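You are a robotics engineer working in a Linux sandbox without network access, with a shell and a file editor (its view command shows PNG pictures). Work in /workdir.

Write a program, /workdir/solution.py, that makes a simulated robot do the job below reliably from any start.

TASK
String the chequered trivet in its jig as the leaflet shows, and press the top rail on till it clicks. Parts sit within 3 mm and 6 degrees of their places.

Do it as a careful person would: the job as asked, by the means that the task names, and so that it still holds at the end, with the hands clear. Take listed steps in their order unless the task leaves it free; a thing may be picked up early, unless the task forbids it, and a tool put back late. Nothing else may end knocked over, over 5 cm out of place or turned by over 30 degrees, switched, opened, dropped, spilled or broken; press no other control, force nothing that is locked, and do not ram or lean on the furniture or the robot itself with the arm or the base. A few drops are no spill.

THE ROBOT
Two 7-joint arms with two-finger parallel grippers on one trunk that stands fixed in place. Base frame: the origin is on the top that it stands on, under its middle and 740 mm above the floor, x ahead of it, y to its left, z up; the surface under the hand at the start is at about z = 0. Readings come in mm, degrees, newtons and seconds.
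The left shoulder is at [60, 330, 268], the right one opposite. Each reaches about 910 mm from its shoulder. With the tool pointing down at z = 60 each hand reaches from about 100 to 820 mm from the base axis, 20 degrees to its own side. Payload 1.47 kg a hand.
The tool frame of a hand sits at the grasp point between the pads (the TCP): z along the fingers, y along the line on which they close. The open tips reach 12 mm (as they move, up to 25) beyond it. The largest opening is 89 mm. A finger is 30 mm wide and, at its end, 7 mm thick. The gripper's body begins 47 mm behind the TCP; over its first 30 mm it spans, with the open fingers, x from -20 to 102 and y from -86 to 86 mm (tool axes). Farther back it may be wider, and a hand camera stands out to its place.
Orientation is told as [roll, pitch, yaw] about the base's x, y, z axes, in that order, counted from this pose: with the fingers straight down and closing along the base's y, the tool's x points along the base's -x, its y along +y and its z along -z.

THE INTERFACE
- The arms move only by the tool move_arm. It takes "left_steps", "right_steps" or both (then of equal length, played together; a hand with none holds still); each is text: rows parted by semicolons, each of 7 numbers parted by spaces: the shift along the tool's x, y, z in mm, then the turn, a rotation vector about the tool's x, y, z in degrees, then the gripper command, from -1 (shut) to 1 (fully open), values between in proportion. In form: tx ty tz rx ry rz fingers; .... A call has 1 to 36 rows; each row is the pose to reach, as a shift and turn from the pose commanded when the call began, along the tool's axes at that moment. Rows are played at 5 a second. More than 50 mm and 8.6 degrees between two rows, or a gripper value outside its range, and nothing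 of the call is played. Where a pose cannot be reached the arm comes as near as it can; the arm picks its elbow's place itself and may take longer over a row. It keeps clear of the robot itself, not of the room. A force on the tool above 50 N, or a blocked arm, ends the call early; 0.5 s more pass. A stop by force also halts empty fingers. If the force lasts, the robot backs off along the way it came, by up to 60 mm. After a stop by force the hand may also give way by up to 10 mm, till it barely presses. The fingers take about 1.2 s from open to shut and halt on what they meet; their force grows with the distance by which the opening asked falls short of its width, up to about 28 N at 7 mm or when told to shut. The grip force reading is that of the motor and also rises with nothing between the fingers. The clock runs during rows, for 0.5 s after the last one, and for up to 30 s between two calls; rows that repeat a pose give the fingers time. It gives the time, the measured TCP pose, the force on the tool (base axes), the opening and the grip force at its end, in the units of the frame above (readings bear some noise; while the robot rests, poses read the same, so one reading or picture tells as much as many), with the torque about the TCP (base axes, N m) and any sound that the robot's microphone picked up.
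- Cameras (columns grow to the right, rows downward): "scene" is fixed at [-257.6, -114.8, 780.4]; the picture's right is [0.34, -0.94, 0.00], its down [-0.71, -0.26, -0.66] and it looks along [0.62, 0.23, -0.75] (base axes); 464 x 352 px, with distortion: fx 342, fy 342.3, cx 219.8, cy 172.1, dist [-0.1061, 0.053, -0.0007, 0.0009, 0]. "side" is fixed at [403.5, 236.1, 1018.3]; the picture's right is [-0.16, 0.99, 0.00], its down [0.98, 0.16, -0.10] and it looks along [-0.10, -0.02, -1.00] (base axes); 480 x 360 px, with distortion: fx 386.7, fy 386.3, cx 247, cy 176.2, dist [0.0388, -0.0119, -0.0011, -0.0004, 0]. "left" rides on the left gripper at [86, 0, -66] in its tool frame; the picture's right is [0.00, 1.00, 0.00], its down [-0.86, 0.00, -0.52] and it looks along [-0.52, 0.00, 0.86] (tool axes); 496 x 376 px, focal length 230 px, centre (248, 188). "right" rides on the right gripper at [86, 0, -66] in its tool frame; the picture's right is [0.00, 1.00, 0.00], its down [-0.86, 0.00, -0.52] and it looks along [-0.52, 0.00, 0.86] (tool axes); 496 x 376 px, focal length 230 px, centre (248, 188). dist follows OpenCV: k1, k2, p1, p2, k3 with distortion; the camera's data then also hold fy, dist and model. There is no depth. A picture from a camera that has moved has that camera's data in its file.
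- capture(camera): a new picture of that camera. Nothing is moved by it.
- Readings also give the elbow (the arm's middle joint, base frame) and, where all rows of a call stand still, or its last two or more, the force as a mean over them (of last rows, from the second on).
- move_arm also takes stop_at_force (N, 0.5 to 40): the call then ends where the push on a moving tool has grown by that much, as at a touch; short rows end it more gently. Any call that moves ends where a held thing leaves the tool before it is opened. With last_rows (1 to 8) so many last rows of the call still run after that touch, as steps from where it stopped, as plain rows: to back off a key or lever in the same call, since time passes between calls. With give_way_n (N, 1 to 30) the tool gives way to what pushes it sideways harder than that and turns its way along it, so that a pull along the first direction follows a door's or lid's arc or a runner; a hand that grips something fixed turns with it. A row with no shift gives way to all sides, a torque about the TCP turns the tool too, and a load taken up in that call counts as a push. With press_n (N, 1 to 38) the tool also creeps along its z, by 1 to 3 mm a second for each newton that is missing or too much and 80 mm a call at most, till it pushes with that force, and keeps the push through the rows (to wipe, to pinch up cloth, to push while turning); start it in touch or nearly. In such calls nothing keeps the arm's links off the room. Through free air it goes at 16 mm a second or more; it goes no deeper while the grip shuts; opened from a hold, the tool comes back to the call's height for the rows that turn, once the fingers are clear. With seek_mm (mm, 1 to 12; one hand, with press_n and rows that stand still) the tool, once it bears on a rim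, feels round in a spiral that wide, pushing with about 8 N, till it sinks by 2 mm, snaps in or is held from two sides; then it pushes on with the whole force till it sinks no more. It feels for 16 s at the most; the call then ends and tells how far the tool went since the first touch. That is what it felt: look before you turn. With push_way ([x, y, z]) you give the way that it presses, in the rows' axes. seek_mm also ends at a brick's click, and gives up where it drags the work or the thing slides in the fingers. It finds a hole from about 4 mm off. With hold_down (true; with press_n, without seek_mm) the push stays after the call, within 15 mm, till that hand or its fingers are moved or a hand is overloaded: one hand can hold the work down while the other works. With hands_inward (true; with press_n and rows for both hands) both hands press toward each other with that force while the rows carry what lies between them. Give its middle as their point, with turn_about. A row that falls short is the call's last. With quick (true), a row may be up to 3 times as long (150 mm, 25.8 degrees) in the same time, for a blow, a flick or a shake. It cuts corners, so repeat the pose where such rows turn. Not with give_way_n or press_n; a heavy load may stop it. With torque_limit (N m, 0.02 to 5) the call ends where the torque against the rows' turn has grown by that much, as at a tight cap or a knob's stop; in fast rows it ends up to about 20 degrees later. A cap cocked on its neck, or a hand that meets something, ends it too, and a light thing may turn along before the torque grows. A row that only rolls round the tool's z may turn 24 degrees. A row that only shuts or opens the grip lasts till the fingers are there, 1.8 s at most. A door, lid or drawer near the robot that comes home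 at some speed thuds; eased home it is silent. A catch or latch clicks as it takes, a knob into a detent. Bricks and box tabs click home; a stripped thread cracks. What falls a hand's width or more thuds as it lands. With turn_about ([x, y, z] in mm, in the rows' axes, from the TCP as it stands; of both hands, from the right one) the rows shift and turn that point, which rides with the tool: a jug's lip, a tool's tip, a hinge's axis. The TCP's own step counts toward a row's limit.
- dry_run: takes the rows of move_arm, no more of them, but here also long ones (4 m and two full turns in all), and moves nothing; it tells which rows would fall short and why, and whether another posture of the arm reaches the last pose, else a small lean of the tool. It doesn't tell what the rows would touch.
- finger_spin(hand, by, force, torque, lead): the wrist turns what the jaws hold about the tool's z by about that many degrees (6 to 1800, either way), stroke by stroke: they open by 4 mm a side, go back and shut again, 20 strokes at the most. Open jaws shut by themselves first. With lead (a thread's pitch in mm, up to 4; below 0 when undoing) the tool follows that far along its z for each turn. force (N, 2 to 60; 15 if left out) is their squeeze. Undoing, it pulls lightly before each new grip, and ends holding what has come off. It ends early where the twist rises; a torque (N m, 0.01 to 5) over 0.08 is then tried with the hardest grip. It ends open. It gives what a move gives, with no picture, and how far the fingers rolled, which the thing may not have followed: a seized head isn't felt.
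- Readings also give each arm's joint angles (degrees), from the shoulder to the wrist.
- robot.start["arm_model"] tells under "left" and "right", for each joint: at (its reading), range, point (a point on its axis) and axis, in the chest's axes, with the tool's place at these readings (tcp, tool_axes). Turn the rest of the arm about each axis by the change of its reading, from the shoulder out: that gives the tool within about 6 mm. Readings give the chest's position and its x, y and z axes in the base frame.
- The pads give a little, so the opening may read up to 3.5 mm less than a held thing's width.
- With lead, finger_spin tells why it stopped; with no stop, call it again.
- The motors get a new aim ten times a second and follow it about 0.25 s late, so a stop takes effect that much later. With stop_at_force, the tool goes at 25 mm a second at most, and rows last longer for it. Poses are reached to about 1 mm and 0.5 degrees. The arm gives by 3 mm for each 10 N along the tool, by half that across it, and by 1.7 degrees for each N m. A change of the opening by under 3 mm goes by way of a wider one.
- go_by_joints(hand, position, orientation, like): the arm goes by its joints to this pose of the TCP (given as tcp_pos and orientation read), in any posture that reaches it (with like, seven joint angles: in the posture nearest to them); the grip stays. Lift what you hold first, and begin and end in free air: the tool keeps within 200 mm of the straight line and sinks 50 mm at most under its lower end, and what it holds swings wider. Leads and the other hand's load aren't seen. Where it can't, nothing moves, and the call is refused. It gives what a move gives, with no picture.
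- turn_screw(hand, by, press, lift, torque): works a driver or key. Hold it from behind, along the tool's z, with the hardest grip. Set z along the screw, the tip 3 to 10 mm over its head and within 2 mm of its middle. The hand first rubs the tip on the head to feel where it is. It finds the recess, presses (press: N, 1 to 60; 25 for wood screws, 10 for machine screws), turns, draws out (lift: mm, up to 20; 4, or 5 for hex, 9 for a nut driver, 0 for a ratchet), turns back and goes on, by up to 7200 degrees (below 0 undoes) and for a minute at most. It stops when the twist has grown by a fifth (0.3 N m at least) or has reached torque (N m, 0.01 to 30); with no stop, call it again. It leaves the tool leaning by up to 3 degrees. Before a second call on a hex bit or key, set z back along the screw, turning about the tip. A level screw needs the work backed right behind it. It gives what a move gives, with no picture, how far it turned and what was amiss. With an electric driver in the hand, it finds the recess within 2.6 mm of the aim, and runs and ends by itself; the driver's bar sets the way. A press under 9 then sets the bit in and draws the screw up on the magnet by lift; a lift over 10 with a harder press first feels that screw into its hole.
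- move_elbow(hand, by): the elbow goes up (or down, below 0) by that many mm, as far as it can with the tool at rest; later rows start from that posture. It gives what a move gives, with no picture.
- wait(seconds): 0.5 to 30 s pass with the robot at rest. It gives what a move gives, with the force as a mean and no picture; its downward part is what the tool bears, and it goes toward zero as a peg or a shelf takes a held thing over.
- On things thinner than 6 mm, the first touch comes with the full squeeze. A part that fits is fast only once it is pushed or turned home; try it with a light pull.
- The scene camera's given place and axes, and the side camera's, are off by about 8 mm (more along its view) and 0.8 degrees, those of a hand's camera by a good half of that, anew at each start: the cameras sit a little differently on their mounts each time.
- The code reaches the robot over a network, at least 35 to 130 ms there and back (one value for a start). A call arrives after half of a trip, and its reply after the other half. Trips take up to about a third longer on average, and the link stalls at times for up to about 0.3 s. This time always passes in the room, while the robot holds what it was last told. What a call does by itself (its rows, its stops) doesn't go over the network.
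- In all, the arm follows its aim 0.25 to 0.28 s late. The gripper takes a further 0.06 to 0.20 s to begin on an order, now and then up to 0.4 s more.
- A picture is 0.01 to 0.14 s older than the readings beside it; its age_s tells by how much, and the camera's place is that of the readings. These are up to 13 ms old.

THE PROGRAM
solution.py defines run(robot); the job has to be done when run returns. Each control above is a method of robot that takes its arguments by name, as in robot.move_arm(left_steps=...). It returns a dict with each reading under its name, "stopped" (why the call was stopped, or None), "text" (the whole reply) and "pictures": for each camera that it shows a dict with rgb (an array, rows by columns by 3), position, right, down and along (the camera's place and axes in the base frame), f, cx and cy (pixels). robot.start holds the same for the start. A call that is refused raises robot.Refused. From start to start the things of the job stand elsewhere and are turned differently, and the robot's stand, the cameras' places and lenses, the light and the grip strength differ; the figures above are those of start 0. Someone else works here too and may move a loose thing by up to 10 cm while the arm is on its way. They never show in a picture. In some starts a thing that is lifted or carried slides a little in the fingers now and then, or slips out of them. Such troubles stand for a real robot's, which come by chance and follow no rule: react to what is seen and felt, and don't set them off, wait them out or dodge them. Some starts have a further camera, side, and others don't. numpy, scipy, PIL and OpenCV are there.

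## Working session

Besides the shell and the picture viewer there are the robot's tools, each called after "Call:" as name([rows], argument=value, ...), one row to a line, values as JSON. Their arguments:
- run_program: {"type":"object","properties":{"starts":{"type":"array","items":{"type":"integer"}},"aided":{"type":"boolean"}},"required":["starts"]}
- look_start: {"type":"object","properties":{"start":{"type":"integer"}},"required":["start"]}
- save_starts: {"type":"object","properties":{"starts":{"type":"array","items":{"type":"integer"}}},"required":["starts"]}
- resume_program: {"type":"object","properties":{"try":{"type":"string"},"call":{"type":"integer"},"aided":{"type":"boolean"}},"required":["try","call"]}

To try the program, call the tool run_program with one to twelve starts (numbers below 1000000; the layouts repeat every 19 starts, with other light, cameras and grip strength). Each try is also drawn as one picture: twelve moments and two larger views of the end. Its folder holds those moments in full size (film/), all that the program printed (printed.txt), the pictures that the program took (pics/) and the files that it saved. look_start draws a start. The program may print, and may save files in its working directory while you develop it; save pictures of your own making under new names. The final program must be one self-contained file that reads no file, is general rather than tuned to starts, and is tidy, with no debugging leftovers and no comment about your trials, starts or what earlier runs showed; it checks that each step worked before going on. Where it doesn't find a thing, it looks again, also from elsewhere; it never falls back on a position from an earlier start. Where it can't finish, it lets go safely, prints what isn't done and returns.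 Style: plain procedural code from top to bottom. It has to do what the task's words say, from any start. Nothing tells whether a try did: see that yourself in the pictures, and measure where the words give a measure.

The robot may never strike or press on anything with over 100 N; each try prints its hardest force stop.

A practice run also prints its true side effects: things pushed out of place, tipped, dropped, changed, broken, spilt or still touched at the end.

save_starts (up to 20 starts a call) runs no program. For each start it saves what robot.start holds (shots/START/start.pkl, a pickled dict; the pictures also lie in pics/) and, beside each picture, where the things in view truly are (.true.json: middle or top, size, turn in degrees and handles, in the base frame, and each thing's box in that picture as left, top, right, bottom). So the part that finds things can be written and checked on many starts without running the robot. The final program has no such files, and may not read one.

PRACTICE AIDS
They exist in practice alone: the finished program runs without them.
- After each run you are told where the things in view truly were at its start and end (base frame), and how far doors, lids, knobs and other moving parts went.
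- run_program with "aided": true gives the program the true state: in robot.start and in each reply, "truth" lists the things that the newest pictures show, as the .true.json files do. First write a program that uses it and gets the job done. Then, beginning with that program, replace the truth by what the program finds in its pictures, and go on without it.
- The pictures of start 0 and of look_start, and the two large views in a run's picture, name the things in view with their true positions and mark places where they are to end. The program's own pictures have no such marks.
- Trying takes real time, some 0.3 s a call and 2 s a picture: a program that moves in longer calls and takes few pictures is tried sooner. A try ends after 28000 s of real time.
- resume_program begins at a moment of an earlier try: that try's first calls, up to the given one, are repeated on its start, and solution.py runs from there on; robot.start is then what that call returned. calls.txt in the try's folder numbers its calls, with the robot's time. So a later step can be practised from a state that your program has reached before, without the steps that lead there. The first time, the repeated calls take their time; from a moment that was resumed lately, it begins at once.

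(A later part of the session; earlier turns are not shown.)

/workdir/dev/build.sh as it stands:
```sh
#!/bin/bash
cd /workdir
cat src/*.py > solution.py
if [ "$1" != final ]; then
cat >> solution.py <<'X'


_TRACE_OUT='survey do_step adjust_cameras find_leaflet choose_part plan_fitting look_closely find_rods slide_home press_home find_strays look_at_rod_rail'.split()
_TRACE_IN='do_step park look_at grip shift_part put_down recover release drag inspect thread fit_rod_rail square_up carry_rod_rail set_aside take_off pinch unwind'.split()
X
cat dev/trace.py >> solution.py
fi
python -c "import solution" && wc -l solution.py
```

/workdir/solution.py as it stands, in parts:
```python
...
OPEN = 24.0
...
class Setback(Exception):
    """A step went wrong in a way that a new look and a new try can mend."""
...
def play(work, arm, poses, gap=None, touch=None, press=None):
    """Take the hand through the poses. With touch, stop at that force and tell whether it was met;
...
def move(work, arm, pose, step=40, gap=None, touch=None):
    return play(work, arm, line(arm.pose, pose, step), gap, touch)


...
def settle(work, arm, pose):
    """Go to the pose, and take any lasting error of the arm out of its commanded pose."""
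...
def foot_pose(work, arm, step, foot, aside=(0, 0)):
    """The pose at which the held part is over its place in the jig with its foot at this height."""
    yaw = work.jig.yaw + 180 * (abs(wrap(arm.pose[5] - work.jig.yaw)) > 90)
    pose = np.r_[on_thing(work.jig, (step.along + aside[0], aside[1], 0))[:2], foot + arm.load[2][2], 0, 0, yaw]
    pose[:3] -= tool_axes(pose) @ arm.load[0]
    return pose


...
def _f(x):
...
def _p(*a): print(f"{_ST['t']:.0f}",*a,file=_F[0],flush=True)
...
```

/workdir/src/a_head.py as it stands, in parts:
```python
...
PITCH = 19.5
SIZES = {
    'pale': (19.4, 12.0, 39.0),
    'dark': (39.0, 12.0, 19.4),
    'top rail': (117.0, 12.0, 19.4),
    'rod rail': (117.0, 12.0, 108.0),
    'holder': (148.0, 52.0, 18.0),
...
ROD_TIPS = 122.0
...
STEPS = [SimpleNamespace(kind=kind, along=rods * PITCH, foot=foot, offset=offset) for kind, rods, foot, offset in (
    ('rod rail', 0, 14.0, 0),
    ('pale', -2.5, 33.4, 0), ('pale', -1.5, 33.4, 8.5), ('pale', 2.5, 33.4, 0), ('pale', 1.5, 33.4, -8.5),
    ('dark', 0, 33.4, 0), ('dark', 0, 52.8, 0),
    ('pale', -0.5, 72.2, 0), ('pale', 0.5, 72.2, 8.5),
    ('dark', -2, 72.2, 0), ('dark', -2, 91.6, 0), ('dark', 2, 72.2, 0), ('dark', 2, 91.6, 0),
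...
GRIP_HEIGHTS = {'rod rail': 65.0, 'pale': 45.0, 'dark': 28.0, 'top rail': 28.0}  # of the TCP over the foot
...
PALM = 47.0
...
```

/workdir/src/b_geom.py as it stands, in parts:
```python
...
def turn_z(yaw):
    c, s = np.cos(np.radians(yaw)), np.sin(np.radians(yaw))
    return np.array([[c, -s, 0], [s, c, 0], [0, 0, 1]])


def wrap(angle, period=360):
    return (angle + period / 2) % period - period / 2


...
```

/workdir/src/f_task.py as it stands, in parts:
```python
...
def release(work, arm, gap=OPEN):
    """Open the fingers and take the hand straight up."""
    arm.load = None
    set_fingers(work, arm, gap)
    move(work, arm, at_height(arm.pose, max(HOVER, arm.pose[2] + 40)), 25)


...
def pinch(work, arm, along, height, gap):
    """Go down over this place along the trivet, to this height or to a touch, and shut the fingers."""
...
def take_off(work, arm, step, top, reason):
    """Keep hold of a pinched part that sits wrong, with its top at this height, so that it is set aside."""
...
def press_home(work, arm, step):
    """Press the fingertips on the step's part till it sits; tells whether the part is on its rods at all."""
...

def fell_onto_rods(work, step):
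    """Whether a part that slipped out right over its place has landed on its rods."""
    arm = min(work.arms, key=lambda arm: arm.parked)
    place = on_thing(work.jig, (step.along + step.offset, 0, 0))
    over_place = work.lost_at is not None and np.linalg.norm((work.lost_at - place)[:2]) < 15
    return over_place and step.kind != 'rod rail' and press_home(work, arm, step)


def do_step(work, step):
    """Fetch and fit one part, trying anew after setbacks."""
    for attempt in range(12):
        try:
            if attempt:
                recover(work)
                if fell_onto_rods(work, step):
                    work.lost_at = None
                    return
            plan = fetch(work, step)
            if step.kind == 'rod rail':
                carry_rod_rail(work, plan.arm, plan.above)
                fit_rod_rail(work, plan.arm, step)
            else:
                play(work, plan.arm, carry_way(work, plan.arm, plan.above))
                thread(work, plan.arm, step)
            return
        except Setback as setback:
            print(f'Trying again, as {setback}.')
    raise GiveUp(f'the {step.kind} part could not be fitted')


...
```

```bash
cd /workdir && cat src/c_vision.py src/e_look.py
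```

```text
# ---------------------------------------------------------------- pictures

def make_view(picture, mount=(0, 0, 0, 0, 0, 0)):
    """A pinhole view with maps of how much redder and yellower than the green table each pixel is."""
    rgb, f, cx, cy = picture['rgb'], picture['f'], picture['cx'], picture['cy']
    if 'dist' in picture:
        given = np.array([[f, 0, cx], [0, picture['fy'], cy], [0, 0, 1]])
        wanted = np.array([[f, 0, cx], [0, f, cy], [0, 0, 1]])
        rgb = cv2.undistort(rgb, given, np.array(picture['dist']), None, wanted)
    rgb = cv2.GaussianBlur(rgb.astype(np.float32), (0, 0), 0.6)
    r, g, b = cv2.split(rgb + 4)
    red, yellow = np.log(r / g), np.log(g / b)
    lit = g > 0.4 * np.median(g)
    greenest = lit & (red < np.percentile(red[lit], 10) + 0.05)
    red -= np.median(red[greenest])
    yellow -= np.median(yellow[greenest])
    u, _, vt = np.linalg.svd(np.array([picture['right'], picture['down'], picture['along']]).T)
    view = SimpleNamespace(
        f=f, middle=np.array([cx, cy]), given=(np.array(picture['position']), u @ vt),
        red=red, yellow=yellow, light=(r + g) / (2 * np.median(g[greenest])),
        table=(cv2.GaussianBlur(red, (0, 0), 0.8) < 0.07) & (g > 0.3 * np.median(g[greenest])),
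        wood=red > 0.2)
    view.warmth = (np.exp(red + yellow) - 1) * b / np.median(b[greenest])
    set_mount(view, mount)
    return view


def set_mount(view, mount):
    """Correct the view's place by the shift and turn of the camera on its mount."""
    origin, axes = view.given
    view.origin = origin + axes @ np.asarray(mount[:3])
    view.axes = axes @ Rotation.from_rotvec(mount[3:], degrees=True).as_matrix()


def project(view, points):
    q = (np.asarray(points) - view.origin) @ view.axes
    return q[..., :2] / np.maximum(q[..., 2:], 1e-3) * view.f + view.middle


def back_project(view, pixel, height):
    ray = view.axes @ np.r_[(np.asarray(pixel) - view.middle) / view.f, 1]
    return view.origin + ray * (height - view.origin[2]) / min(ray[2], -1e-3)


def sample(image, pixels, order=1):
    """The image's values at these pixels, and 0 outside of it."""
    return ndimage.map_coordinates(image.astype(np.float32, copy=False), [pixels[..., 1], pixels[..., 0]], order=order)


def silhouette(shape, pixels, grow=0):
    mask = np.zeros(shape, np.uint8)
    hull = cv2.convexHull(np.clip(pixels, -4000, 4000).astype(np.float32))
    cv2.fillConvexPoly(mask, np.round(hull * 16).astype(np.int32), 1, shift=4)
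    return cv2.dilate(mask, np.ones((2 * grow + 1, 2 * grow + 1), np.uint8)) > 0


def pixels_of(view, shapes, grow=2):
    """The pixels that show any of these convex shapes, each given by its corners."""
    mask = np.zeros(view.wood.shape, bool)
    for shape in shapes:
        mask |= silhouette(mask.shape, project(view, shape), grow)
    return mask


def blobs_of(mask):
    labels, _ = ndimage.label(mask)
    return [labels == number for number in np.flatnonzero(np.bincount(labels.ravel()) > 20) if number]


def measure_blob(view, blob, height):
    """The blob's place at this height, its area in square mm, and the sine of the angle at which it is seen."""
    place = back_project(view, np.mean(np.nonzero(blob), 1)[::-1], height)
    ray = place - view.origin
    return place, blob.sum() * (ray @ view.axes[:, 2] / view.f) ** 2, -ray[2] / np.linalg.norm(ray)


def on_table(view, blob):
    rim = ndimage.binary_dilation(blob, iterations=4) & ~ndimage.binary_dilation(blob, iterations=2)
    return view.table[rim].mean() > 0.3


def find_plate(view, kind, colour):
    """The best match for a flat rectangular thing of this colour mask with table around it: (score, thing)."""
    size, cell = SIZES[kind], 4.0
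    x, y = np.meshgrid(np.arange(-200, 900, cell), np.arange(-900, 900, cell), indexing='ij')
    pixels = project(view, np.stack([x, y, np.full_like(x, 0.7 * size[2])], -1))
    own, table = sample(colour, pixels), sample(view.table, pixels)
    offsets = np.stack(np.meshgrid(*[np.arange(-35, 36) * cell] * 2, indexing='ij'), -1)
    best = (-1.0, None)
    for yaw in range(0, 180, 5):
        beyond = (np.abs(offsets @ turn_z(yaw)[:2, :2]) - np.array(size[:2]) / 2).max(-1)
        inside, ring = (beyond < 0).astype(np.float32), ((beyond > 6) & (beyond < 18)).astype(np.float32)
        score = np.minimum(cv2.filter2D(own - table, -1, inside / inside.sum()),
                           0.25 + cv2.filter2D(table - own, -1, ring / ring.sum()))
        score += 0.2 * cv2.filter2D(own, -1, inside / inside.sum() - ring / ring.sum())
        at = np.unravel_index(np.argmax(score), score.shape)
        if score[at] > best[0]:
            best = (float(score[at]), make_thing(kind, size, x[at], y[at], yaw))
    return best


def find_jig(view):
    return find_plate(view, 'jig', view.wood & (view.yellow > 0.2) & (view.light > 0.9))


def outline_edges(view, thing, trim, reach):
    """Points of the thing's outline in its own frame, their normals in the picture, and where the edge is seen."""
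    shape = HOLDER_SHAPE if thing.kind == 'holder' else UNIT_BOX
    pixels = project(view, on_thing(thing, shape * (thing.size - trim)))
    hull = cv2.convexHull(pixels.astype(np.float32), returnPoints=False).ravel()
    points, normals = [], []
    for i, j in zip(hull, np.roll(hull, -1)):
        side = pixels[j] - pixels[i]
        length = np.linalg.norm(side) + 1e-6
        count = int(np.clip(length / 1.5, 1, 24))
        margin = min(0.5, 2.0 / length)
        points += [shape[i] + t * (shape[j] - shape[i]) for t in np.linspace(margin, 1 - margin, count)]
        normals += [np.array([side[1], -side[0]]) / length] * count
    points, normals = np.array(points), np.array(normals)
    start = project(view, on_thing(thing, points * (thing.size - trim)))
    steps = np.arange(-reach - 2, reach + 2.01, 0.25)
    lines = start[:, None] + steps[None, :, None] * normals[:, None]
    red, rows = sample(view.red, lines), np.arange(len(points))
    fall = (red[:, :-8] - red[:, 8:]) * (sample(view.table, lines[:, 8:] + 2 * normals[:, None]) + 0.2)
    window = 8 + np.argmax(fall[:, 4:-4], 1)[:, None] + np.arange(-8, 9)
    slope = np.maximum(-np.diff(red[rows[:, None], window], axis=1), 0) ** 2
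    offset = (slope * (steps[window[:, 1:]] - 0.125)).sum(1) / (slope.sum(1) + 1e-9)
    seen = start + offset[:, None] * normals
    valid = (sample(view.wood, seen - 1.5 * normals) > 0.5) & (sample(view.table, seen + 3 * normals) > 0.5)
    return points[valid], normals[valid], seen[valid], len(points)


def fit_outline(view, thing, reaches=(3, 2, 1)):
    """Shift and turn the thing till its outline lies on the edges; sets match, the share of it that does."""
    thing.match, trim = 0.0, BEVEL.copy()
    for reach in reaches:
        points, normals, seen, count = outline_edges(view, thing, trim, reach)
        if len(points) < 8:
            return thing
        start = np.r_[thing.centre[:2], thing.yaw, BEVEL[:2]]

        def misses(values):
            thing.centre[:2], thing.yaw, trim[:2] = values[:2], values[2], values[3:]
            miss = ((seen - project(view, on_thing(thing, points * (thing.size - trim)))) * normals).sum(1)
            return np.r_[miss / (1 + miss ** 2) ** 0.25, (values - start) * [0.02, 0.02, 0.02, 0.4, 0.6]]

        left = misses(least_squares(misses, start, method='lm', max_nfev=60).x)[:-5]
    wrong_size = np.sum(np.maximum(np.abs(trim - BEVEL) - 1.5, 0) ** 2)
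    thing.match = float(np.exp(-0.5 * (left / 0.7) ** 2).sum() / count * np.exp(-wrong_size / 8))
    return thing


def find_disc(view, image, place, radius, reach):
    """The pixel of a level disc near place that is darker in this image than its surround, or None."""
    cell = 0.25
    rim, search = int((radius + 1.6) / cell), int(reach / cell)
    steps = np.arange(-rim - search, rim + search + 1) * cell
    grid = np.stack(np.meshgrid(steps, steps, [0.0]), -1)[:, :, 0]
    distance = np.linalg.norm(grid[search:-search, search:-search], axis=-1)
    disc = np.clip((distance - radius) / 1.6 + 0.5, 0, 1).astype(np.float32)
    used = (distance < radius + 1.6).astype(np.float32)
    score = cv2.matchTemplate(sample(image, project(view, place + grid), 3), disc, cv2.TM_CCOEFF_NORMED, mask=used)
    score = np.nan_to_num(score, posinf=0, neginf=0)
    i, j = np.unravel_index(np.argmax(score), score.shape)
    if score[i, j] < 0.8 or min(i, j) == 0 or max(i, j) == 2 * search:
        return None
    peak = [(a - c) / (2 * (a - 2 * b + c)) for a, b, c in (score[i, j - 1:j + 2], score[i - 1:i + 2, j])]
    return project(view, place + np.r_[(np.array([j, i]) + peak - search) * cell, 0])


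def find_screws(view, jig, reach):
    """The jig's screws that this view shows, as (number, pixel)."""
    pixels = [find_disc(view, view.warmth, place, 3.8, reach) for place in on_thing(jig, SCREWS)]
    return [(number, pixel) for number, pixel in enumerate(pixels) if pixel is not None]


def adjust_cameras(jig, sightings):
    """Fit the jig's place and the cameras' mounts to the screws in sightings of (camera, view, screws)."""
    cameras = sorted({camera for camera, _, _ in sightings})

    def misses(values):
        jig.centre[:2], jig.yaw = values[:2], values[2]
        places, mounts = on_thing(jig, SCREWS), values[3:].reshape(-1, 6)
        miss = [(mounts / [20, 20, 30, 2, 2, 2]).ravel()]
        for camera, view, screws in sightings:
            set_mount(view, mounts[cameras.index(camera)])
            miss += [project(view, places[number]) - pixel for number, pixel in screws]
        return np.concatenate(miss)

    start = np.r_[jig.centre[:2], jig.yaw, np.zeros(6 * len(cameras))]
    result = least_squares(misses, start, loss='soft_l1', f_scale=0.3)
    error = np.sqrt(np.mean(misses(result.x)[6 * len(cameras):] ** 2))
    return dict(zip(cameras, result.x[3:].reshape(-1, 6))), error


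def find_leaflet(jig, views):
    """The middle and direction of the leaflet's front edge; the leaflet stands behind the jig."""
    width, depth, height = LEAFLET
    front = [(u, 0, 0) for u in np.linspace(-0.48, 0.48, 12) * width]
    sides = [(u * width, t * depth, t * height) for u in (-0.5, 0.5) for t in (0.04, 0.1, 0.16, 0.22)]
    edge = np.array(front + sides)
    inward = np.array([(0, 0.55, 0.83)] * len(front) + [(-np.sign(u), 0, 0) for u, _, _ in sides])
    outward = np.array([(0, -1, 0)] * len(front) + [(np.sign(u), 0, 0) for u, _, _ in sides])
    facing = jig.yaw + (180 if (turn_z(jig.yaw).T @ jig.centre)[1] < 0 else 0)
    best = np.r_[jig.centre[:2] + turn_z(facing)[:2, 1] * 220, facing]
    for margin, spans, steps in ((12, (300, 150, 12), (12, 10, 4)), (4, (15, 12, 4), (3, 2, 0.5))):
        shifts = np.array(list(product(*[np.arange(-s, s + 0.01, d) for s, d in zip(spans, steps)])))
        guesses = best + shifts @ turn_z(best[2]).T
        axes = Rotation.from_euler('z', guesses[:, 2:], degrees=True).as_matrix()
        points = np.einsum('nij,skj->snki', axes, [edge + margin * outward, edge + margin * inward])
        points[..., :2] += guesses[:, None, :2]
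        scores = []
        for view in views:
            outside, inside = project(view, points)
            scores.append(sample(view.table, outside, 0) * sample(~view.table & ~view.wood, inside, 0))
        score = np.max(scores, 0).mean(1) + np.mean(scores, 0).mean(1)
        best = guesses[score > score.max() - 0.01].mean(0)
    return best, np.max(scores, 0).mean(1).max()


def match_shape(view, mask, corner, thing):
    """Set the thing where its silhouette covers most of a cut-out of a mask; returns the pixels gained."""
    best, start = (-np.inf,), thing.centre.copy()
    for thing.yaw in range(0, 180, 10 if thing.size[0] < 60 else 4):
        pixels = project(view, on_thing(thing, UNIT_BOX * (thing.size - BEVEL)))
        low = np.floor(pixels.min(0))
        template = silhouette(tuple(np.ceil(pixels.max(0) - low + 1).astype(int)[::-1]), pixels - low)
        gain = cv2.filter2D(mask * 2 - 1, -1, template.astype(np.float32), anchor=(0, 0),
                            borderType=cv2.BORDER_REPLICATE)
        row, column = np.unravel_index(np.argmax(gain), gain.shape)
        if gain[row, column] > best[0]:
            best = (gain[row, column], thing.yaw, corner + [column, row] - low)
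    thing.yaw = float(best[1])
    thing.centre = back_project(view, project(view, start) + best[2], start[2])
    return best[0]


def top_holes(view, part):
    """Where the holes in the part's top face are seen, in base coordinates."""
    length, width, height = part.size
    count = round(length / PITCH) if width < 15 else 0
    places = on_thing(part, np.outer((np.arange(count) - (count - 1) / 2) * PITCH, [1, 0, 0]) + [0, 0, height / 2])
    seen = [(find_disc(view, view.light, place, 2.2, 4), place) for place in places]
    return [(back_project(view, pixel, place[2]), place) for pixel, place in seen if pixel is not None]


def best_part(view, blob, area):
    """The block or rail, lying on any of its faces, that explains most of this blob, or None."""
    rows, columns = np.nonzero(blob)
    corner = np.maximum([columns.min() - 6, rows.min() - 6], 0)
    mask = blob[corner[1]:rows.max() + 7, corner[0]:columns.max() + 7].astype(np.float32)
    guesses = []
    for kind in ('dark', 'top rail'):
        for size in permutations(SIZES[kind]):
            if size[0] > size[1] and (kind == 'dark' or area > 500):
                thing = make_thing(kind, size, *measure_blob(view, blob, size[2] / 2)[0][:2], 0)
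                guesses.append((match_shape(view, mask, corner, thing), thing))
    most, best = max(gain for gain, _ in guesses), (0, None)
    for gain, thing in guesses:
        if gain > 0.7 * most:
            score = gain * fit_outline(view, thing, (2, 1)).match
            if thing.kind == 'dark' and thing.size[1] < 15 and np.linalg.norm(thing.centre - view.origin) < 320:
                score *= 1.25 if top_holes(view, thing) else 0.7
            if score > best[0]:
                best = (score, thing)
    return best[1]


def find_parts(view, hidden, jig):
    """The loose parts that this view shows outside of the hidden pixels."""
    parts, blobs = [], blobs_of(view.wood & ~hidden)
    while blobs:
        blob = blobs.pop()
        place, area, steepness = measure_blob(view, blob, 10)
        likely = 120 < area < 9000 and steepness > 0.5 and np.linalg.norm(place - jig.centre) < KIT_RADIUS
        part = likely and on_table(view, blob) and best_part(view, blob, area)
        if not part or part.match < 0.45:
            continue
        own, wider, widest = [pixels_of(view, [corners(part)], grow) for grow in (0, 3, 4)]
        if not (blob & own).any():
            continue
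        if part.kind == 'dark' and np.percentile(view.yellow[blob & own], 70) > 0.19:
            part.kind = 'pale'
        whole = view.table[widest & ~wider].mean() * sample(np.ones(blob.shape), project(view, corners(part)), 0).mean()
        part.doubt = np.linalg.norm(view.origin - place) / steepness ** 2 / (part.match * whole ** 2 + 1e-3) ** 3
        parts.append(part)
        blobs += blobs_of(blob & ~pixels_of(view, [corners(part)]))
    return parts


# ---------------------------------------------------------------- looking

def take_view(work, arm):
    return make_view(work.robot.capture(camera=arm.name)['pictures'][arm.name], arm.mount)


def viewing_poses(arm, point, distance):
    """Poses from which the arm's camera sees point from this distance, each with its cost."""
    poses = []
    for twist, pitch in product(range(-150, 151, 30), (20, 5, -10, -25)):
        pose = np.r_[point, 0, pitch, polar(arm, np.r_[point, 0, 0, 0])[0] + 180 + twist]
        pose[:3] -= tool_axes(pose) @ (CAMERA + distance * SIGHT)
        pose[2] = max(pose[2], HOVER)
        poses.append((strain(arm, pose) + ((20 - pitch) / 20) ** 2, pose))
    return [(cost, pose) for cost, pose in poses if cost < np.inf]


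def look_at(work, point, distance, arms=None, twist=None):
    """A view of point from the arm and pose that suit best, or None. twist asks for a side to look from."""
    if work.clock > TIME_LIMIT:
        raise GiveUp('the search for a part takes too long')
    choices = []
    for arm in arms or work.arms:
        for cost, pose in viewing_poses(arm, point, distance):
            wanted, weight = (polar(arm, arm.pose)[2], 120) if twist is None else (twist, 25)
            choices.append((cost + abs(polar(arm, pose)[2] - wanted) / weight + 1.5 * arm.parked, arm, pose))
    boxes = obstacles(work)
    choices = [choice for choice in sorted(choices, key=lambda c: c[0]) if is_clear(boxes, [choice[2]], margin=8)]
    for _, arm, pose in choices[:25]:
        make_room_for(work, arm)
        if try_travel(work, arm, pose):
            return take_view(work, arm)
    return None


def trivet_pixels(work, view):
    """The pixels that show the parts fitted so far."""
    shapes = [make_thing(step.kind, np.add(SIZES[step.kind if number else 'top rail'], (1, 3, 3)),
                         *on_thing(work.jig, (step.along, 0, 0))[:2], work.jig.yaw, step.foot)
              for number, step in enumerate(STEPS[:work.done])]
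    return pixels_of(view, map(corners, shapes))


def known_pixels(work, view):
    """The pixels that show the jig, the trivet, the rod rail, its holder or the leaflet."""
    width, depth, height = LEAFLET
    brackets = make_thing('brackets', (142, *BRACKET[1:]), *work.jig.centre[:2], work.jig.yaw)
    shapes = [corners(work.jig), corners(brackets),
              leaflet_points(work.leaflet, [(u * width, t * depth, t * height) for u in (-0.5, 0.5) for t in (0, 0.6)])]
    shapes += [corners(part) for part in work.parts if part.kind == 'rod rail']
    if work.holder is not None:
        shapes.append(on_thing(work.holder, HOLDER_SHAPE * work.holder.size))
        if work.holder_full:
            shapes.append(corners(make_thing('rail', (117, 12, 38), *work.holder.centre[:2], work.holder.yaw)))
    return pixels_of(view, shapes) | trivet_pixels(work, view)


def find_strays(work, view, base):
    """Rough places of wooden things that are no known part and lie on base: the jig, the holder or None, the table."""
    if base is None:
        odd, floor = view.wood & ~known_pixels(work, view), 0.0
    else:
        top, floor = pixels_of(view, [corners(base)], 0), base.size[2]
        if (top & view.wood).sum() < 500:
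            return []
        red, yellow = [image - np.median(image[top & view.wood]) for image in (view.red, view.yellow)]
        odd = top & ((red > 0.05) | ((red > -0.1) & (np.abs(yellow) > 0.12)))
    odd = ndimage.binary_fill_holes(odd & ~trivet_pixels(work, view))
    odd &= ~pixels_of(view, [corners(part) for part in work.parts if part.doubt < 3000])
    strays = []
    for blob in blobs_of(ndimage.binary_opening(odd, iterations=2)):
        place, area, steepness = measure_blob(view, blob, floor + 15)
        near = np.linalg.norm(place - work.jig.centre) < STRAY_RADIUS
        if near and 110 < area < 4000 and (steepness > 0.94 if floor else steepness > 0.85 and on_table(view, blob)):
            strays.append((area, make_thing('stray', (16, 16, 12), *place[:2], 0, floor)))
    return [stray for _, stray in sorted(strays, key=lambda item: -item[0])]


def shows_table(view, thing):
    """The share of the thing's inside where the view shows bare table instead."""
    inside = np.array(list(product((-0.35, 0, 0.35), (-0.2, 0.2), (-0.2, 0.2)))) * thing.size
    return sample(view.table, project(view, on_thing(thing, inside))).mean()


def take_in(work, view):
    """Bring what is known of the loose things up to date with a view; returns the parts that it shows."""
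    if work.holder is None or shows_table(view, work.holder) > 0.15:
        work.holder = None
        score, holder = find_plate(view, 'holder', view.wood & ~known_pixels(work, view))
        near = np.linalg.norm(holder.centre - work.jig.centre) < KIT_RADIUS
        if score > 0.9 and near and fit_outline(view, holder, (5, 3, 2)).match > 0.4:
            work.holder = holder
    found = find_parts(view, known_pixels(work, view), work.jig)
    work.parts = [part for part in work.parts if part.kind == 'rod rail' or shows_table(view, part) < 0.6]
    for new in found:
        cover = silhouette(view.wood.shape, project(view, corners(new)))
        rivals = [old for old in work.parts if not any(old is other for other in found) and (
            cover & silhouette(cover.shape, project(view, on_thing(old, 0.7 * UNIT_BOX * old.size)))).any()]
        new.tries = max([old.tries for old in rivals], default=0)
        if all(new.doubt < 2 * old.doubt for old in rivals):
            work.parts = [part for part in work.parts if not any(part is old for old in rivals)] + [new]
    for part in work.parts:
        part.doubt *= 1.03
    return found


def locate_jig(work):
    """Find the jig and the leaflet roughly, from the first pictures or else from raised hands."""
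    views = [make_view(picture) for picture in work.robot.start['pictures'].values()]
    found = [find_jig(view) for view in views]
    for arm, turn in product(work.arms, (0, 50, 100, 150)):
        if max(score for score, _ in found) > 0.9:
            break
        _, radius, twist = polar(arm, arm.pose)
        goal = at_height(arm.pose, 400)
        goal[:2] += (SHOULDERS[arm.name] - goal[:2]) * max(0, 1 - 330 / radius)
        goal[5] -= np.sign(twist) * 50 * (turn > 0)
        way = sweep(arm, arm.pose, goal)
        if can_follow(work, arm, way):
            play(work, arm, way, OPEN)
            views += [take_view(work, arm), make_view(work.robot.capture(camera='scene')['pictures']['scene'])]
            found += [find_jig(view) for view in views[-2:]]
    score, work.jig = max(found, key=lambda item: item[0])
    if score < 0.6:
        raise GiveUp('the jig was not found')
    work.leaflet, _ = find_leaflet(work.jig, views)


def survey(work):
    """Look over the table with both hands, and calibrate their cameras on the jig's screws."""
    close, views = [], []
    for arm in sorted(work.arms, key=lambda arm: -np.linalg.norm(SHOULDERS[arm.name] - work.jig.centre[:2])):
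        outward = np.sign((SHOULDERS[arm.name] - work.jig.centre[:2]) @ turn_z(work.jig.yaw)[:2, 0])
        side = np.sign(polar(arm, arm.pose)[2])
        views.append((arm, look_at(work, on_thing(work.jig, (250 * outward, 0, 0)), 430, [arm], 110 * side)))
        for twist in (135, 50, -50, -135):
            view = look_at(work, work.jig.centre, 250, [arm], twist * side)
            score, jig = find_jig(view) if view else (0, None)
            if score > 0.6:
                jig.yaw = work.jig.yaw + wrap(jig.yaw - work.jig.yaw, 180)
                close.append((arm.name, view, find_screws(view, fit_outline(view, jig, (6, 3, 2)), 8)))
                views.append((arm, view))
    for _ in range(2):
        close = [sighting for sighting in close if len(sighting[2]) >= 2]
        if len(close) < 2:
            raise GiveUp('the screws of the jig were not found')
        mounts, _ = adjust_cameras(work.jig, close)
        close = [(name, view, find_screws(view, work.jig, 2.5)) for name, view, _ in close]
    for arm in work.arms:
        arm.mount = mounts.get(arm.name, arm.mount)
    views = [(arm, view) for arm, view in views if view]
    for arm, view in views:
        set_mount(view, arm.mount)
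    work.leaflet, _ = find_leaflet(work.jig, [view for _, view in views])
    for _, view in views:
        take_in(work, view)
```

```bash
cd /workdir && cat dev/exp_slip.py; cat dev/trace.py; cat dev/ev.py; grep -n -i "unwind\|byjoints" runs/034_*/out.txt | head -30
```

```text
# ---- experiment: let go of the part now and then on the way, to practise the recovery
_carry=carry_way; _rng=[None]; _drops=[0]
def carry_way(work, arm, goal):
    if _rng[0] is None: _rng[0]=np.random.default_rng(int(abs(work.jig.centre[1])*1000))
    r=_rng[0]; step=STEPS[work.done]
    fitting=goal[2]>140 and np.linalg.norm((goal-np.r_[work.jig.centre,0,0,0])[:2])<70
    p={'rod rail':_P_ROD,'top rail':0.8}.get(step.kind,0.3)
    if fitting and getattr(step,'dropped',0)<1 and r.random()<p:
        step.dropped=1
        way=route(work, arm, arm.pose, goal, obstacles(work), arm.width, arm.load)
        n=len(way) if r.random()<0.4 else r.integers(1,len(way)+1)
        play(work,arm,way[:n]); _p('DROP',step.kind,n,len(way))
        play(work,arm,[arm.pose],arm.width+6)
        arm.load=None; play(work,arm,[arm.pose]*2,0); work.lost_at=arm.measured[:3]; work.rail_holes=np.zeros(3)
        work.robot.capture(camera='scene')
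        _p('landed',*[f"{t['name'].replace('large ','')[:4]}{[int(v) for v in t['centre']]}y{t['yaw']:.0f}t{t['tilt']}" for t in _ST['truth'] if t['tilt']>3 and t['tilt']<177 or (np.hypot(*(np.array(t['centre'])-arm.pose[:3])[:2])<60 and t['centre'][2]<40)])
        raise Setback('the part slipped out of the fingers')
    return _carry(work,arm,goal)
_P_ROD=0


# ======== development wrapper
import time as _t, pickle as _pk, functools as _ft, traceback as _tb
_LOG=[];_F=[None];_ST={'t':0,'truth':[]}
def _f(x):
    if isinstance(x,np.ndarray): return '['+' '.join(f'{v:.1f}' for v in x.ravel())+']'
    if isinstance(x,float): return f'{x:.2f}'
    if isinstance(x,SimpleNamespace):
        if hasattr(x,'name'): return x.name
        if hasattr(x,'centre'): return f"<{x.kind} {_f(x.centre)} y{x.yaw:.0f} h{x.size[2]:.0f} m{getattr(x,'match',0):.2f} d{getattr(x,'doubt',0):.0f} t{x.tries}>"
        if hasattr(x,'foot'): return f'<{x.kind} {x.along} {x.foot}>'
        if hasattr(x,'way'): return f'<plan {x.arm.name} yaw {x.yaw:.0f} gap {x.gap}>'
        return '.'
    if isinstance(x,(list,tuple)): return '('+','.join(_f(v) for v in x)+')' if len(x)<5 else f'({len(x)})'
    if isinstance(x,dict): return '{'+','.join(f'{k}:{_f(v)}' for k,v in x.items())+'}'
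    return str(x)[:200]
def _p(*a): print(f"{_ST['t']:.0f}",*a,file=_F[0],flush=True)
def _wrap(name,enter=False):
    fn=globals()[name]
    def w(*a,**k):
        if enter: _p('>>',name,*[_f(x) for x in a[1:]])
        try: r=fn(*a,**k)
        except Exception as e: _p('!!',name,repr(e)[:200]);raise
        if not enter: _p('<<',name,*[_f(x) for x in a[1:] if not callable(x)],'=',_f(r))
        if name in('survey',):
            W=a[0];_p('jig',_f(W.jig),W.jig.yaw,'leaflet',_f(W.leaflet),'holder',_f(W.holder));_p('parts',*[_f(x) for x in W.parts])
        if name=='do_step':
            _p('truth',*[f"{t['name'].replace('large ','')[:4]}{[int(v) for v in t['centre']]}y{t['yaw']:.0f}t{t['tilt']}" for t in _ST['truth'] if t['centre'][2]>40 and 'leaf' not in t['name']])
            _pk.dump(_ST['truth'],open('truth.pkl','wb'))
        return r
    globals()[name]=w
for _n in _TRACE_OUT: _wrap(_n)
for _n in _TRACE_IN: _wrap(_n,True)
class _R:
    def __init__(s,r): s.r=r;s.start=r.start;s.Refused=r.Refused;s.n=0
    def __getattr__(s,name):
        def call(**k):
            s.n+=1
            r=getattr(s.r,name)(**k);_ST['t']=r.get('time_s',_ST['t'])
            if r.get('truth'): _ST['truth']=r['truth']
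            if name=='move_arm':
                h='left' if 'left_steps' in k else 'right'
                _p(f'  #{s.n} mv',h[0],k[h+'_steps'].count(';')+1,r[h+'_tcp_pos'],r[h+'_orientation'],'F',r[h+'_wrist_force'],'gap',r[h+'_finger_gap'],'J',[round(j) for j in r[h+'_joint angles']],k.get('stop_at_force','') or (f"P{k['press_n']}" if 'press_n' in k else ''),('TOUCH' if 'as much as was' in r['stopped'] else 'STOP '+r['stopped'][:110]) if r['stopped'] else '',('HEARD '+r['heard']) if r.get('heard') else '')
            elif name=='dry_run': _p(f'  #{s.n} dry',r['text'].split('truth')[0][:230].replace('\n',' '))
            elif name=='move_elbow': _p(f'  #{s.n} elbow',k['hand'][0],r[k['hand']+'_elbow'],'J',[round(j) for j in r[k['hand']+'_joint angles']],r['stopped'] or '')
            elif name=='go_by_joints': _p(f'  #{s.n} byjoints',k['hand'][0],r[k['hand']+'_tcp_pos'],'J',[round(j) for j in r[k['hand']+'_joint angles']],r['stopped'] or '')
            else: _p(f'  #{s.n}',name,k)
            return r
        return call
_run=run
def run(robot):
    _F[0]=open('out.txt','w');t0=_t.time();c0=_t.process_time()
    try: _run(_R(robot))
    except Exception: _p(_tb.format_exc());raise
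    finally: _p('REAL',round(_t.time()-t0),'CPU',round(_t.process_time()-c0))
import sys,re,glob
def short(l):
    l=re.sub(r' J \[[^]]*\]','',l); l=re.sub(r' F \[[^]]*\]','',l); l=l.replace(', ',',').replace('  ',' ')
    l=re.sub(r'STOP stopped in row (\d+).*left the tool.*',r'SLIP row \1',l)
    return l.strip()[:int(sys.argv[4]) if len(sys.argv)>4 else 150]
for f in sorted(glob.glob(sys.argv[1]+'/out.txt')):
    L=[l for l in open(f) if ' dry ' not in l and ' capture ' not in l and 'plan_fitting' not in l]
    last=-9
    for i,l in enumerate(L):
        if '!!' in l or 'SLIP' in short(l) or ('>> recover' in l and i<len(L)-12):
            if i-last>4 and 'GiveUp' not in l:
                print('==',f)
                for m in L[max(0,i-int(sys.argv[2])):i+1]: print(short(m))
                k=[m for m in L[i:i+25] if 'choose_part' in m or 'look_closely' in m][:int(sys.argv[3])]
                for m in k: print('   ',short(m))
            last=i
runs/034_start42/out.txt:502:461 >> unwind right
runs/034_start42/out.txt:503:468   #324 byjoints r [220.6, -607.4, 329.9] J [-59, -31, 0, 129, 0, 82, 0] 
runs/034_start44/out.txt:419:428 >> unwind right
runs/034_start44/out.txt:420:431   #274 byjoints r [357.3, -626.6, 330.1] J [-43, -12, -1, 113, 0, 79, -45] 
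runs/034_start50/out.txt:163:179 >> unwind right
runs/034_start50/out.txt:164:183   #108 byjoints r [356.7, -626.9, 330.1] J [-44, -12, -1, 113, 0, 79, -45] 
runs/034_start54/out.txt:351:356 >> unwind right
runs/034_start54/out.txt:352:360   #233 byjoints r [142.7, -638.9, 330.4] J [-73, -31, -1, 129, -1, 82, 46] 
runs/034_start54/out.txt:476:474 >> unwind right
runs/034_start54/out.txt:477:478   #320 byjoints r [60.2, -649.4, 328.9] J [-87, -31, -2, 129, -1, 82, 1] 
runs/034_start54/out.txt:995:936 >> unwind right
runs/034_start54/out.txt:996:940   #667 byjoints r [60.0, -649.9, 330.8] J [-90, -31, 0, 128, 0, 82, -45] 
```

```bash
cd /workdir && cp -r src bak/src_034 && python - <<'X'
p='src/f_task.py'
s=open(p).read()
old=s[s.index('def fell_onto_rods'):s.index('def do_step')]
new='''def clear_rods(work, arm, step):
    """Pinch the rods, pair by pair, above what is fitted, and take off a part that has fallen onto them."""
    for along in (-2 * PITCH, 0, 2 * PITCH):
        stack = max([fitted.foot + SIZES[fitted.kind][2] for fitted in STEPS[1:work.done]
                     if abs(fitted.along - along) < PITCH], default=STEPS[1].foot)
        pinch(work, arm, along, max(stack + GRIP_HEIGHTS[step.kind] + 1, ROD_TIPS + 3 - PALM), 30)
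        if arm.opening > 8:
            top = arm.pose[2] - GRIP_HEIGHTS[step.kind] + SIZES[step.kind][2]
            take_off(work, arm, step, top, 'the part has fallen onto the wrong rods')
        release(work, arm, 30)


def fell_onto_rods(work, step):
    """Whether a part that slipped out over the trivet has landed on its own rods; from others it is taken off."""
    if work.lost_at is None or step.kind == 'rod rail':
        return False
    arm = min(work.arms, key=lambda arm: arm.parked)
    along, across, _ = (work.lost_at - work.jig.centre) @ turn_z(work.jig.yaw)
    if np.hypot(along - step.along - step.offset, across) < 15 and press_home(work, arm, step):
        return True
    if abs(along) < 70 and abs(across) < 20 and abs(wrap(arm.pose[5] - work.jig.yaw, 180)) < 20:
        clear_rods(work, arm, step)
    return False


'''
open(p,'w').write(s.replace(old,new))
X
cat dev/exp_over.py; grep -n "DROP\|landed" runs/034_start44/out.txt runs/034_start51/out.txt | cut -c1-260
```

```text
# ---- experiment: let go of parts right over their rods, a little off, to practise the recovery
_find=find_rods; _rng=[None]
def find_rods(work, arm, step):
    if _rng[0] is None: _rng[0]=np.random.default_rng(int(abs(work.jig.centre[1])*1000))
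    r=_rng[0]
    if not getattr(step,'dropped',0) and r.random()<(0.9 if step.kind=='top rail' else 0.45):
        step.dropped=1
        aside=r.normal(0,2.0,2)
        move(work,arm,foot_pose(work,arm,step,ROD_TIPS+r.uniform(3,16),aside)); _p('DROP',step.kind,_f(aside))
        play(work,arm,[arm.pose],arm.width+4)
        arm.load=None; play(work,arm,[arm.pose],OPEN); work.lost_at=arm.measured[:3]; work.rail_holes=np.zeros(3)
        work.robot.capture(camera='scene')
        _p('landed',*[f"{t['name'].replace('large ','')[:4]}{[int(v) for v in t['centre']]}y{t['yaw']:.0f}t{t['tilt']}" for t in _ST['truth'] if t['tilt']>3 and t['tilt']<177 or (np.hypot(*(np.array(t['centre'])-arm.pose[:3])[:2])<60 and not 40<t['centre'][2]<102 )])
        raise Setback('the part slipped out of the fingers')
    return _find(work,arm,step)
runs/034_start44/out.txt:598:591 DROP dark 7 8
runs/034_start44/out.txt:602:593 landed
runs/034_start51/out.txt:117:137 DROP pale 5 6
runs/034_start51/out.txt:121:140 landed pale[256, -2, 20]y-149t90
runs/034_start51/out.txt:277:271 DROP pale 12 12
runs/034_start51/out.txt:281:273 landed pale[256, -2, 20]y-149t90
```

```bash
cd /workdir && cat > dev/exp_wrong.py <<'X'

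# ---- experiment: let go of blocks over other rods than theirs, to practise the recovery
_find=find_rods; _rng=[None]
def find_rods(work, arm, step):
    if _rng[0] is None: _rng[0]=np.random.default_rng(int(abs(work.jig.centre[1])*1000))
    r=_rng[0]
    if step.kind!='top rail' and not getattr(step,'dropped',0) and r.random()<0.3:
        step.dropped=1
        ks=[k for k in (-4,-3,-2,-1,1,2,3,4) if abs(step.along+k*PITCH)<(50 if step.kind=='pale' else 40)]
        k=r.choice(ks); aside=r.normal(0,0.4,2)+[k*PITCH,0]
        move(work,arm,foot_pose(work,arm,step,ROD_TIPS+14,aside))
        settle(work,arm,foot_pose(work,arm,step,ROD_TIPS+r.uniform(2,6),aside)); _p('DROP',step.kind,work.done,_f(aside))
        play(work,arm,[arm.pose],arm.width+4)
        arm.load=None; play(work,arm,[arm.pose],OPEN); work.lost_at=arm.measured[:3]; work.rail_holes=np.zeros(3)
        work.robot.capture(camera='scene')
        _p('landed',*[f"{t['name'].replace('large ','')[:4]}{[int(v) for v in t['centre']]}y{t['yaw']:.0f}t{t['tilt']}" for t in _ST['truth'] if t['tilt']>3 and t['tilt']<177 or (np.hypot(*(np.array(t['centre'])-arm.pose[:3])[:2])<15)])
        raise Setback('the part slipped out of the fingers')
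    return _find(work,arm,step)
X
sed -i 's/take_off pinch unwind/take_off pinch unwind clear_rods/' dev/build.sh && dev/build.sh && cat dev/exp_wrong.py >> solution.py && python -c "import solution"
```

```text
1572 solution.py
```

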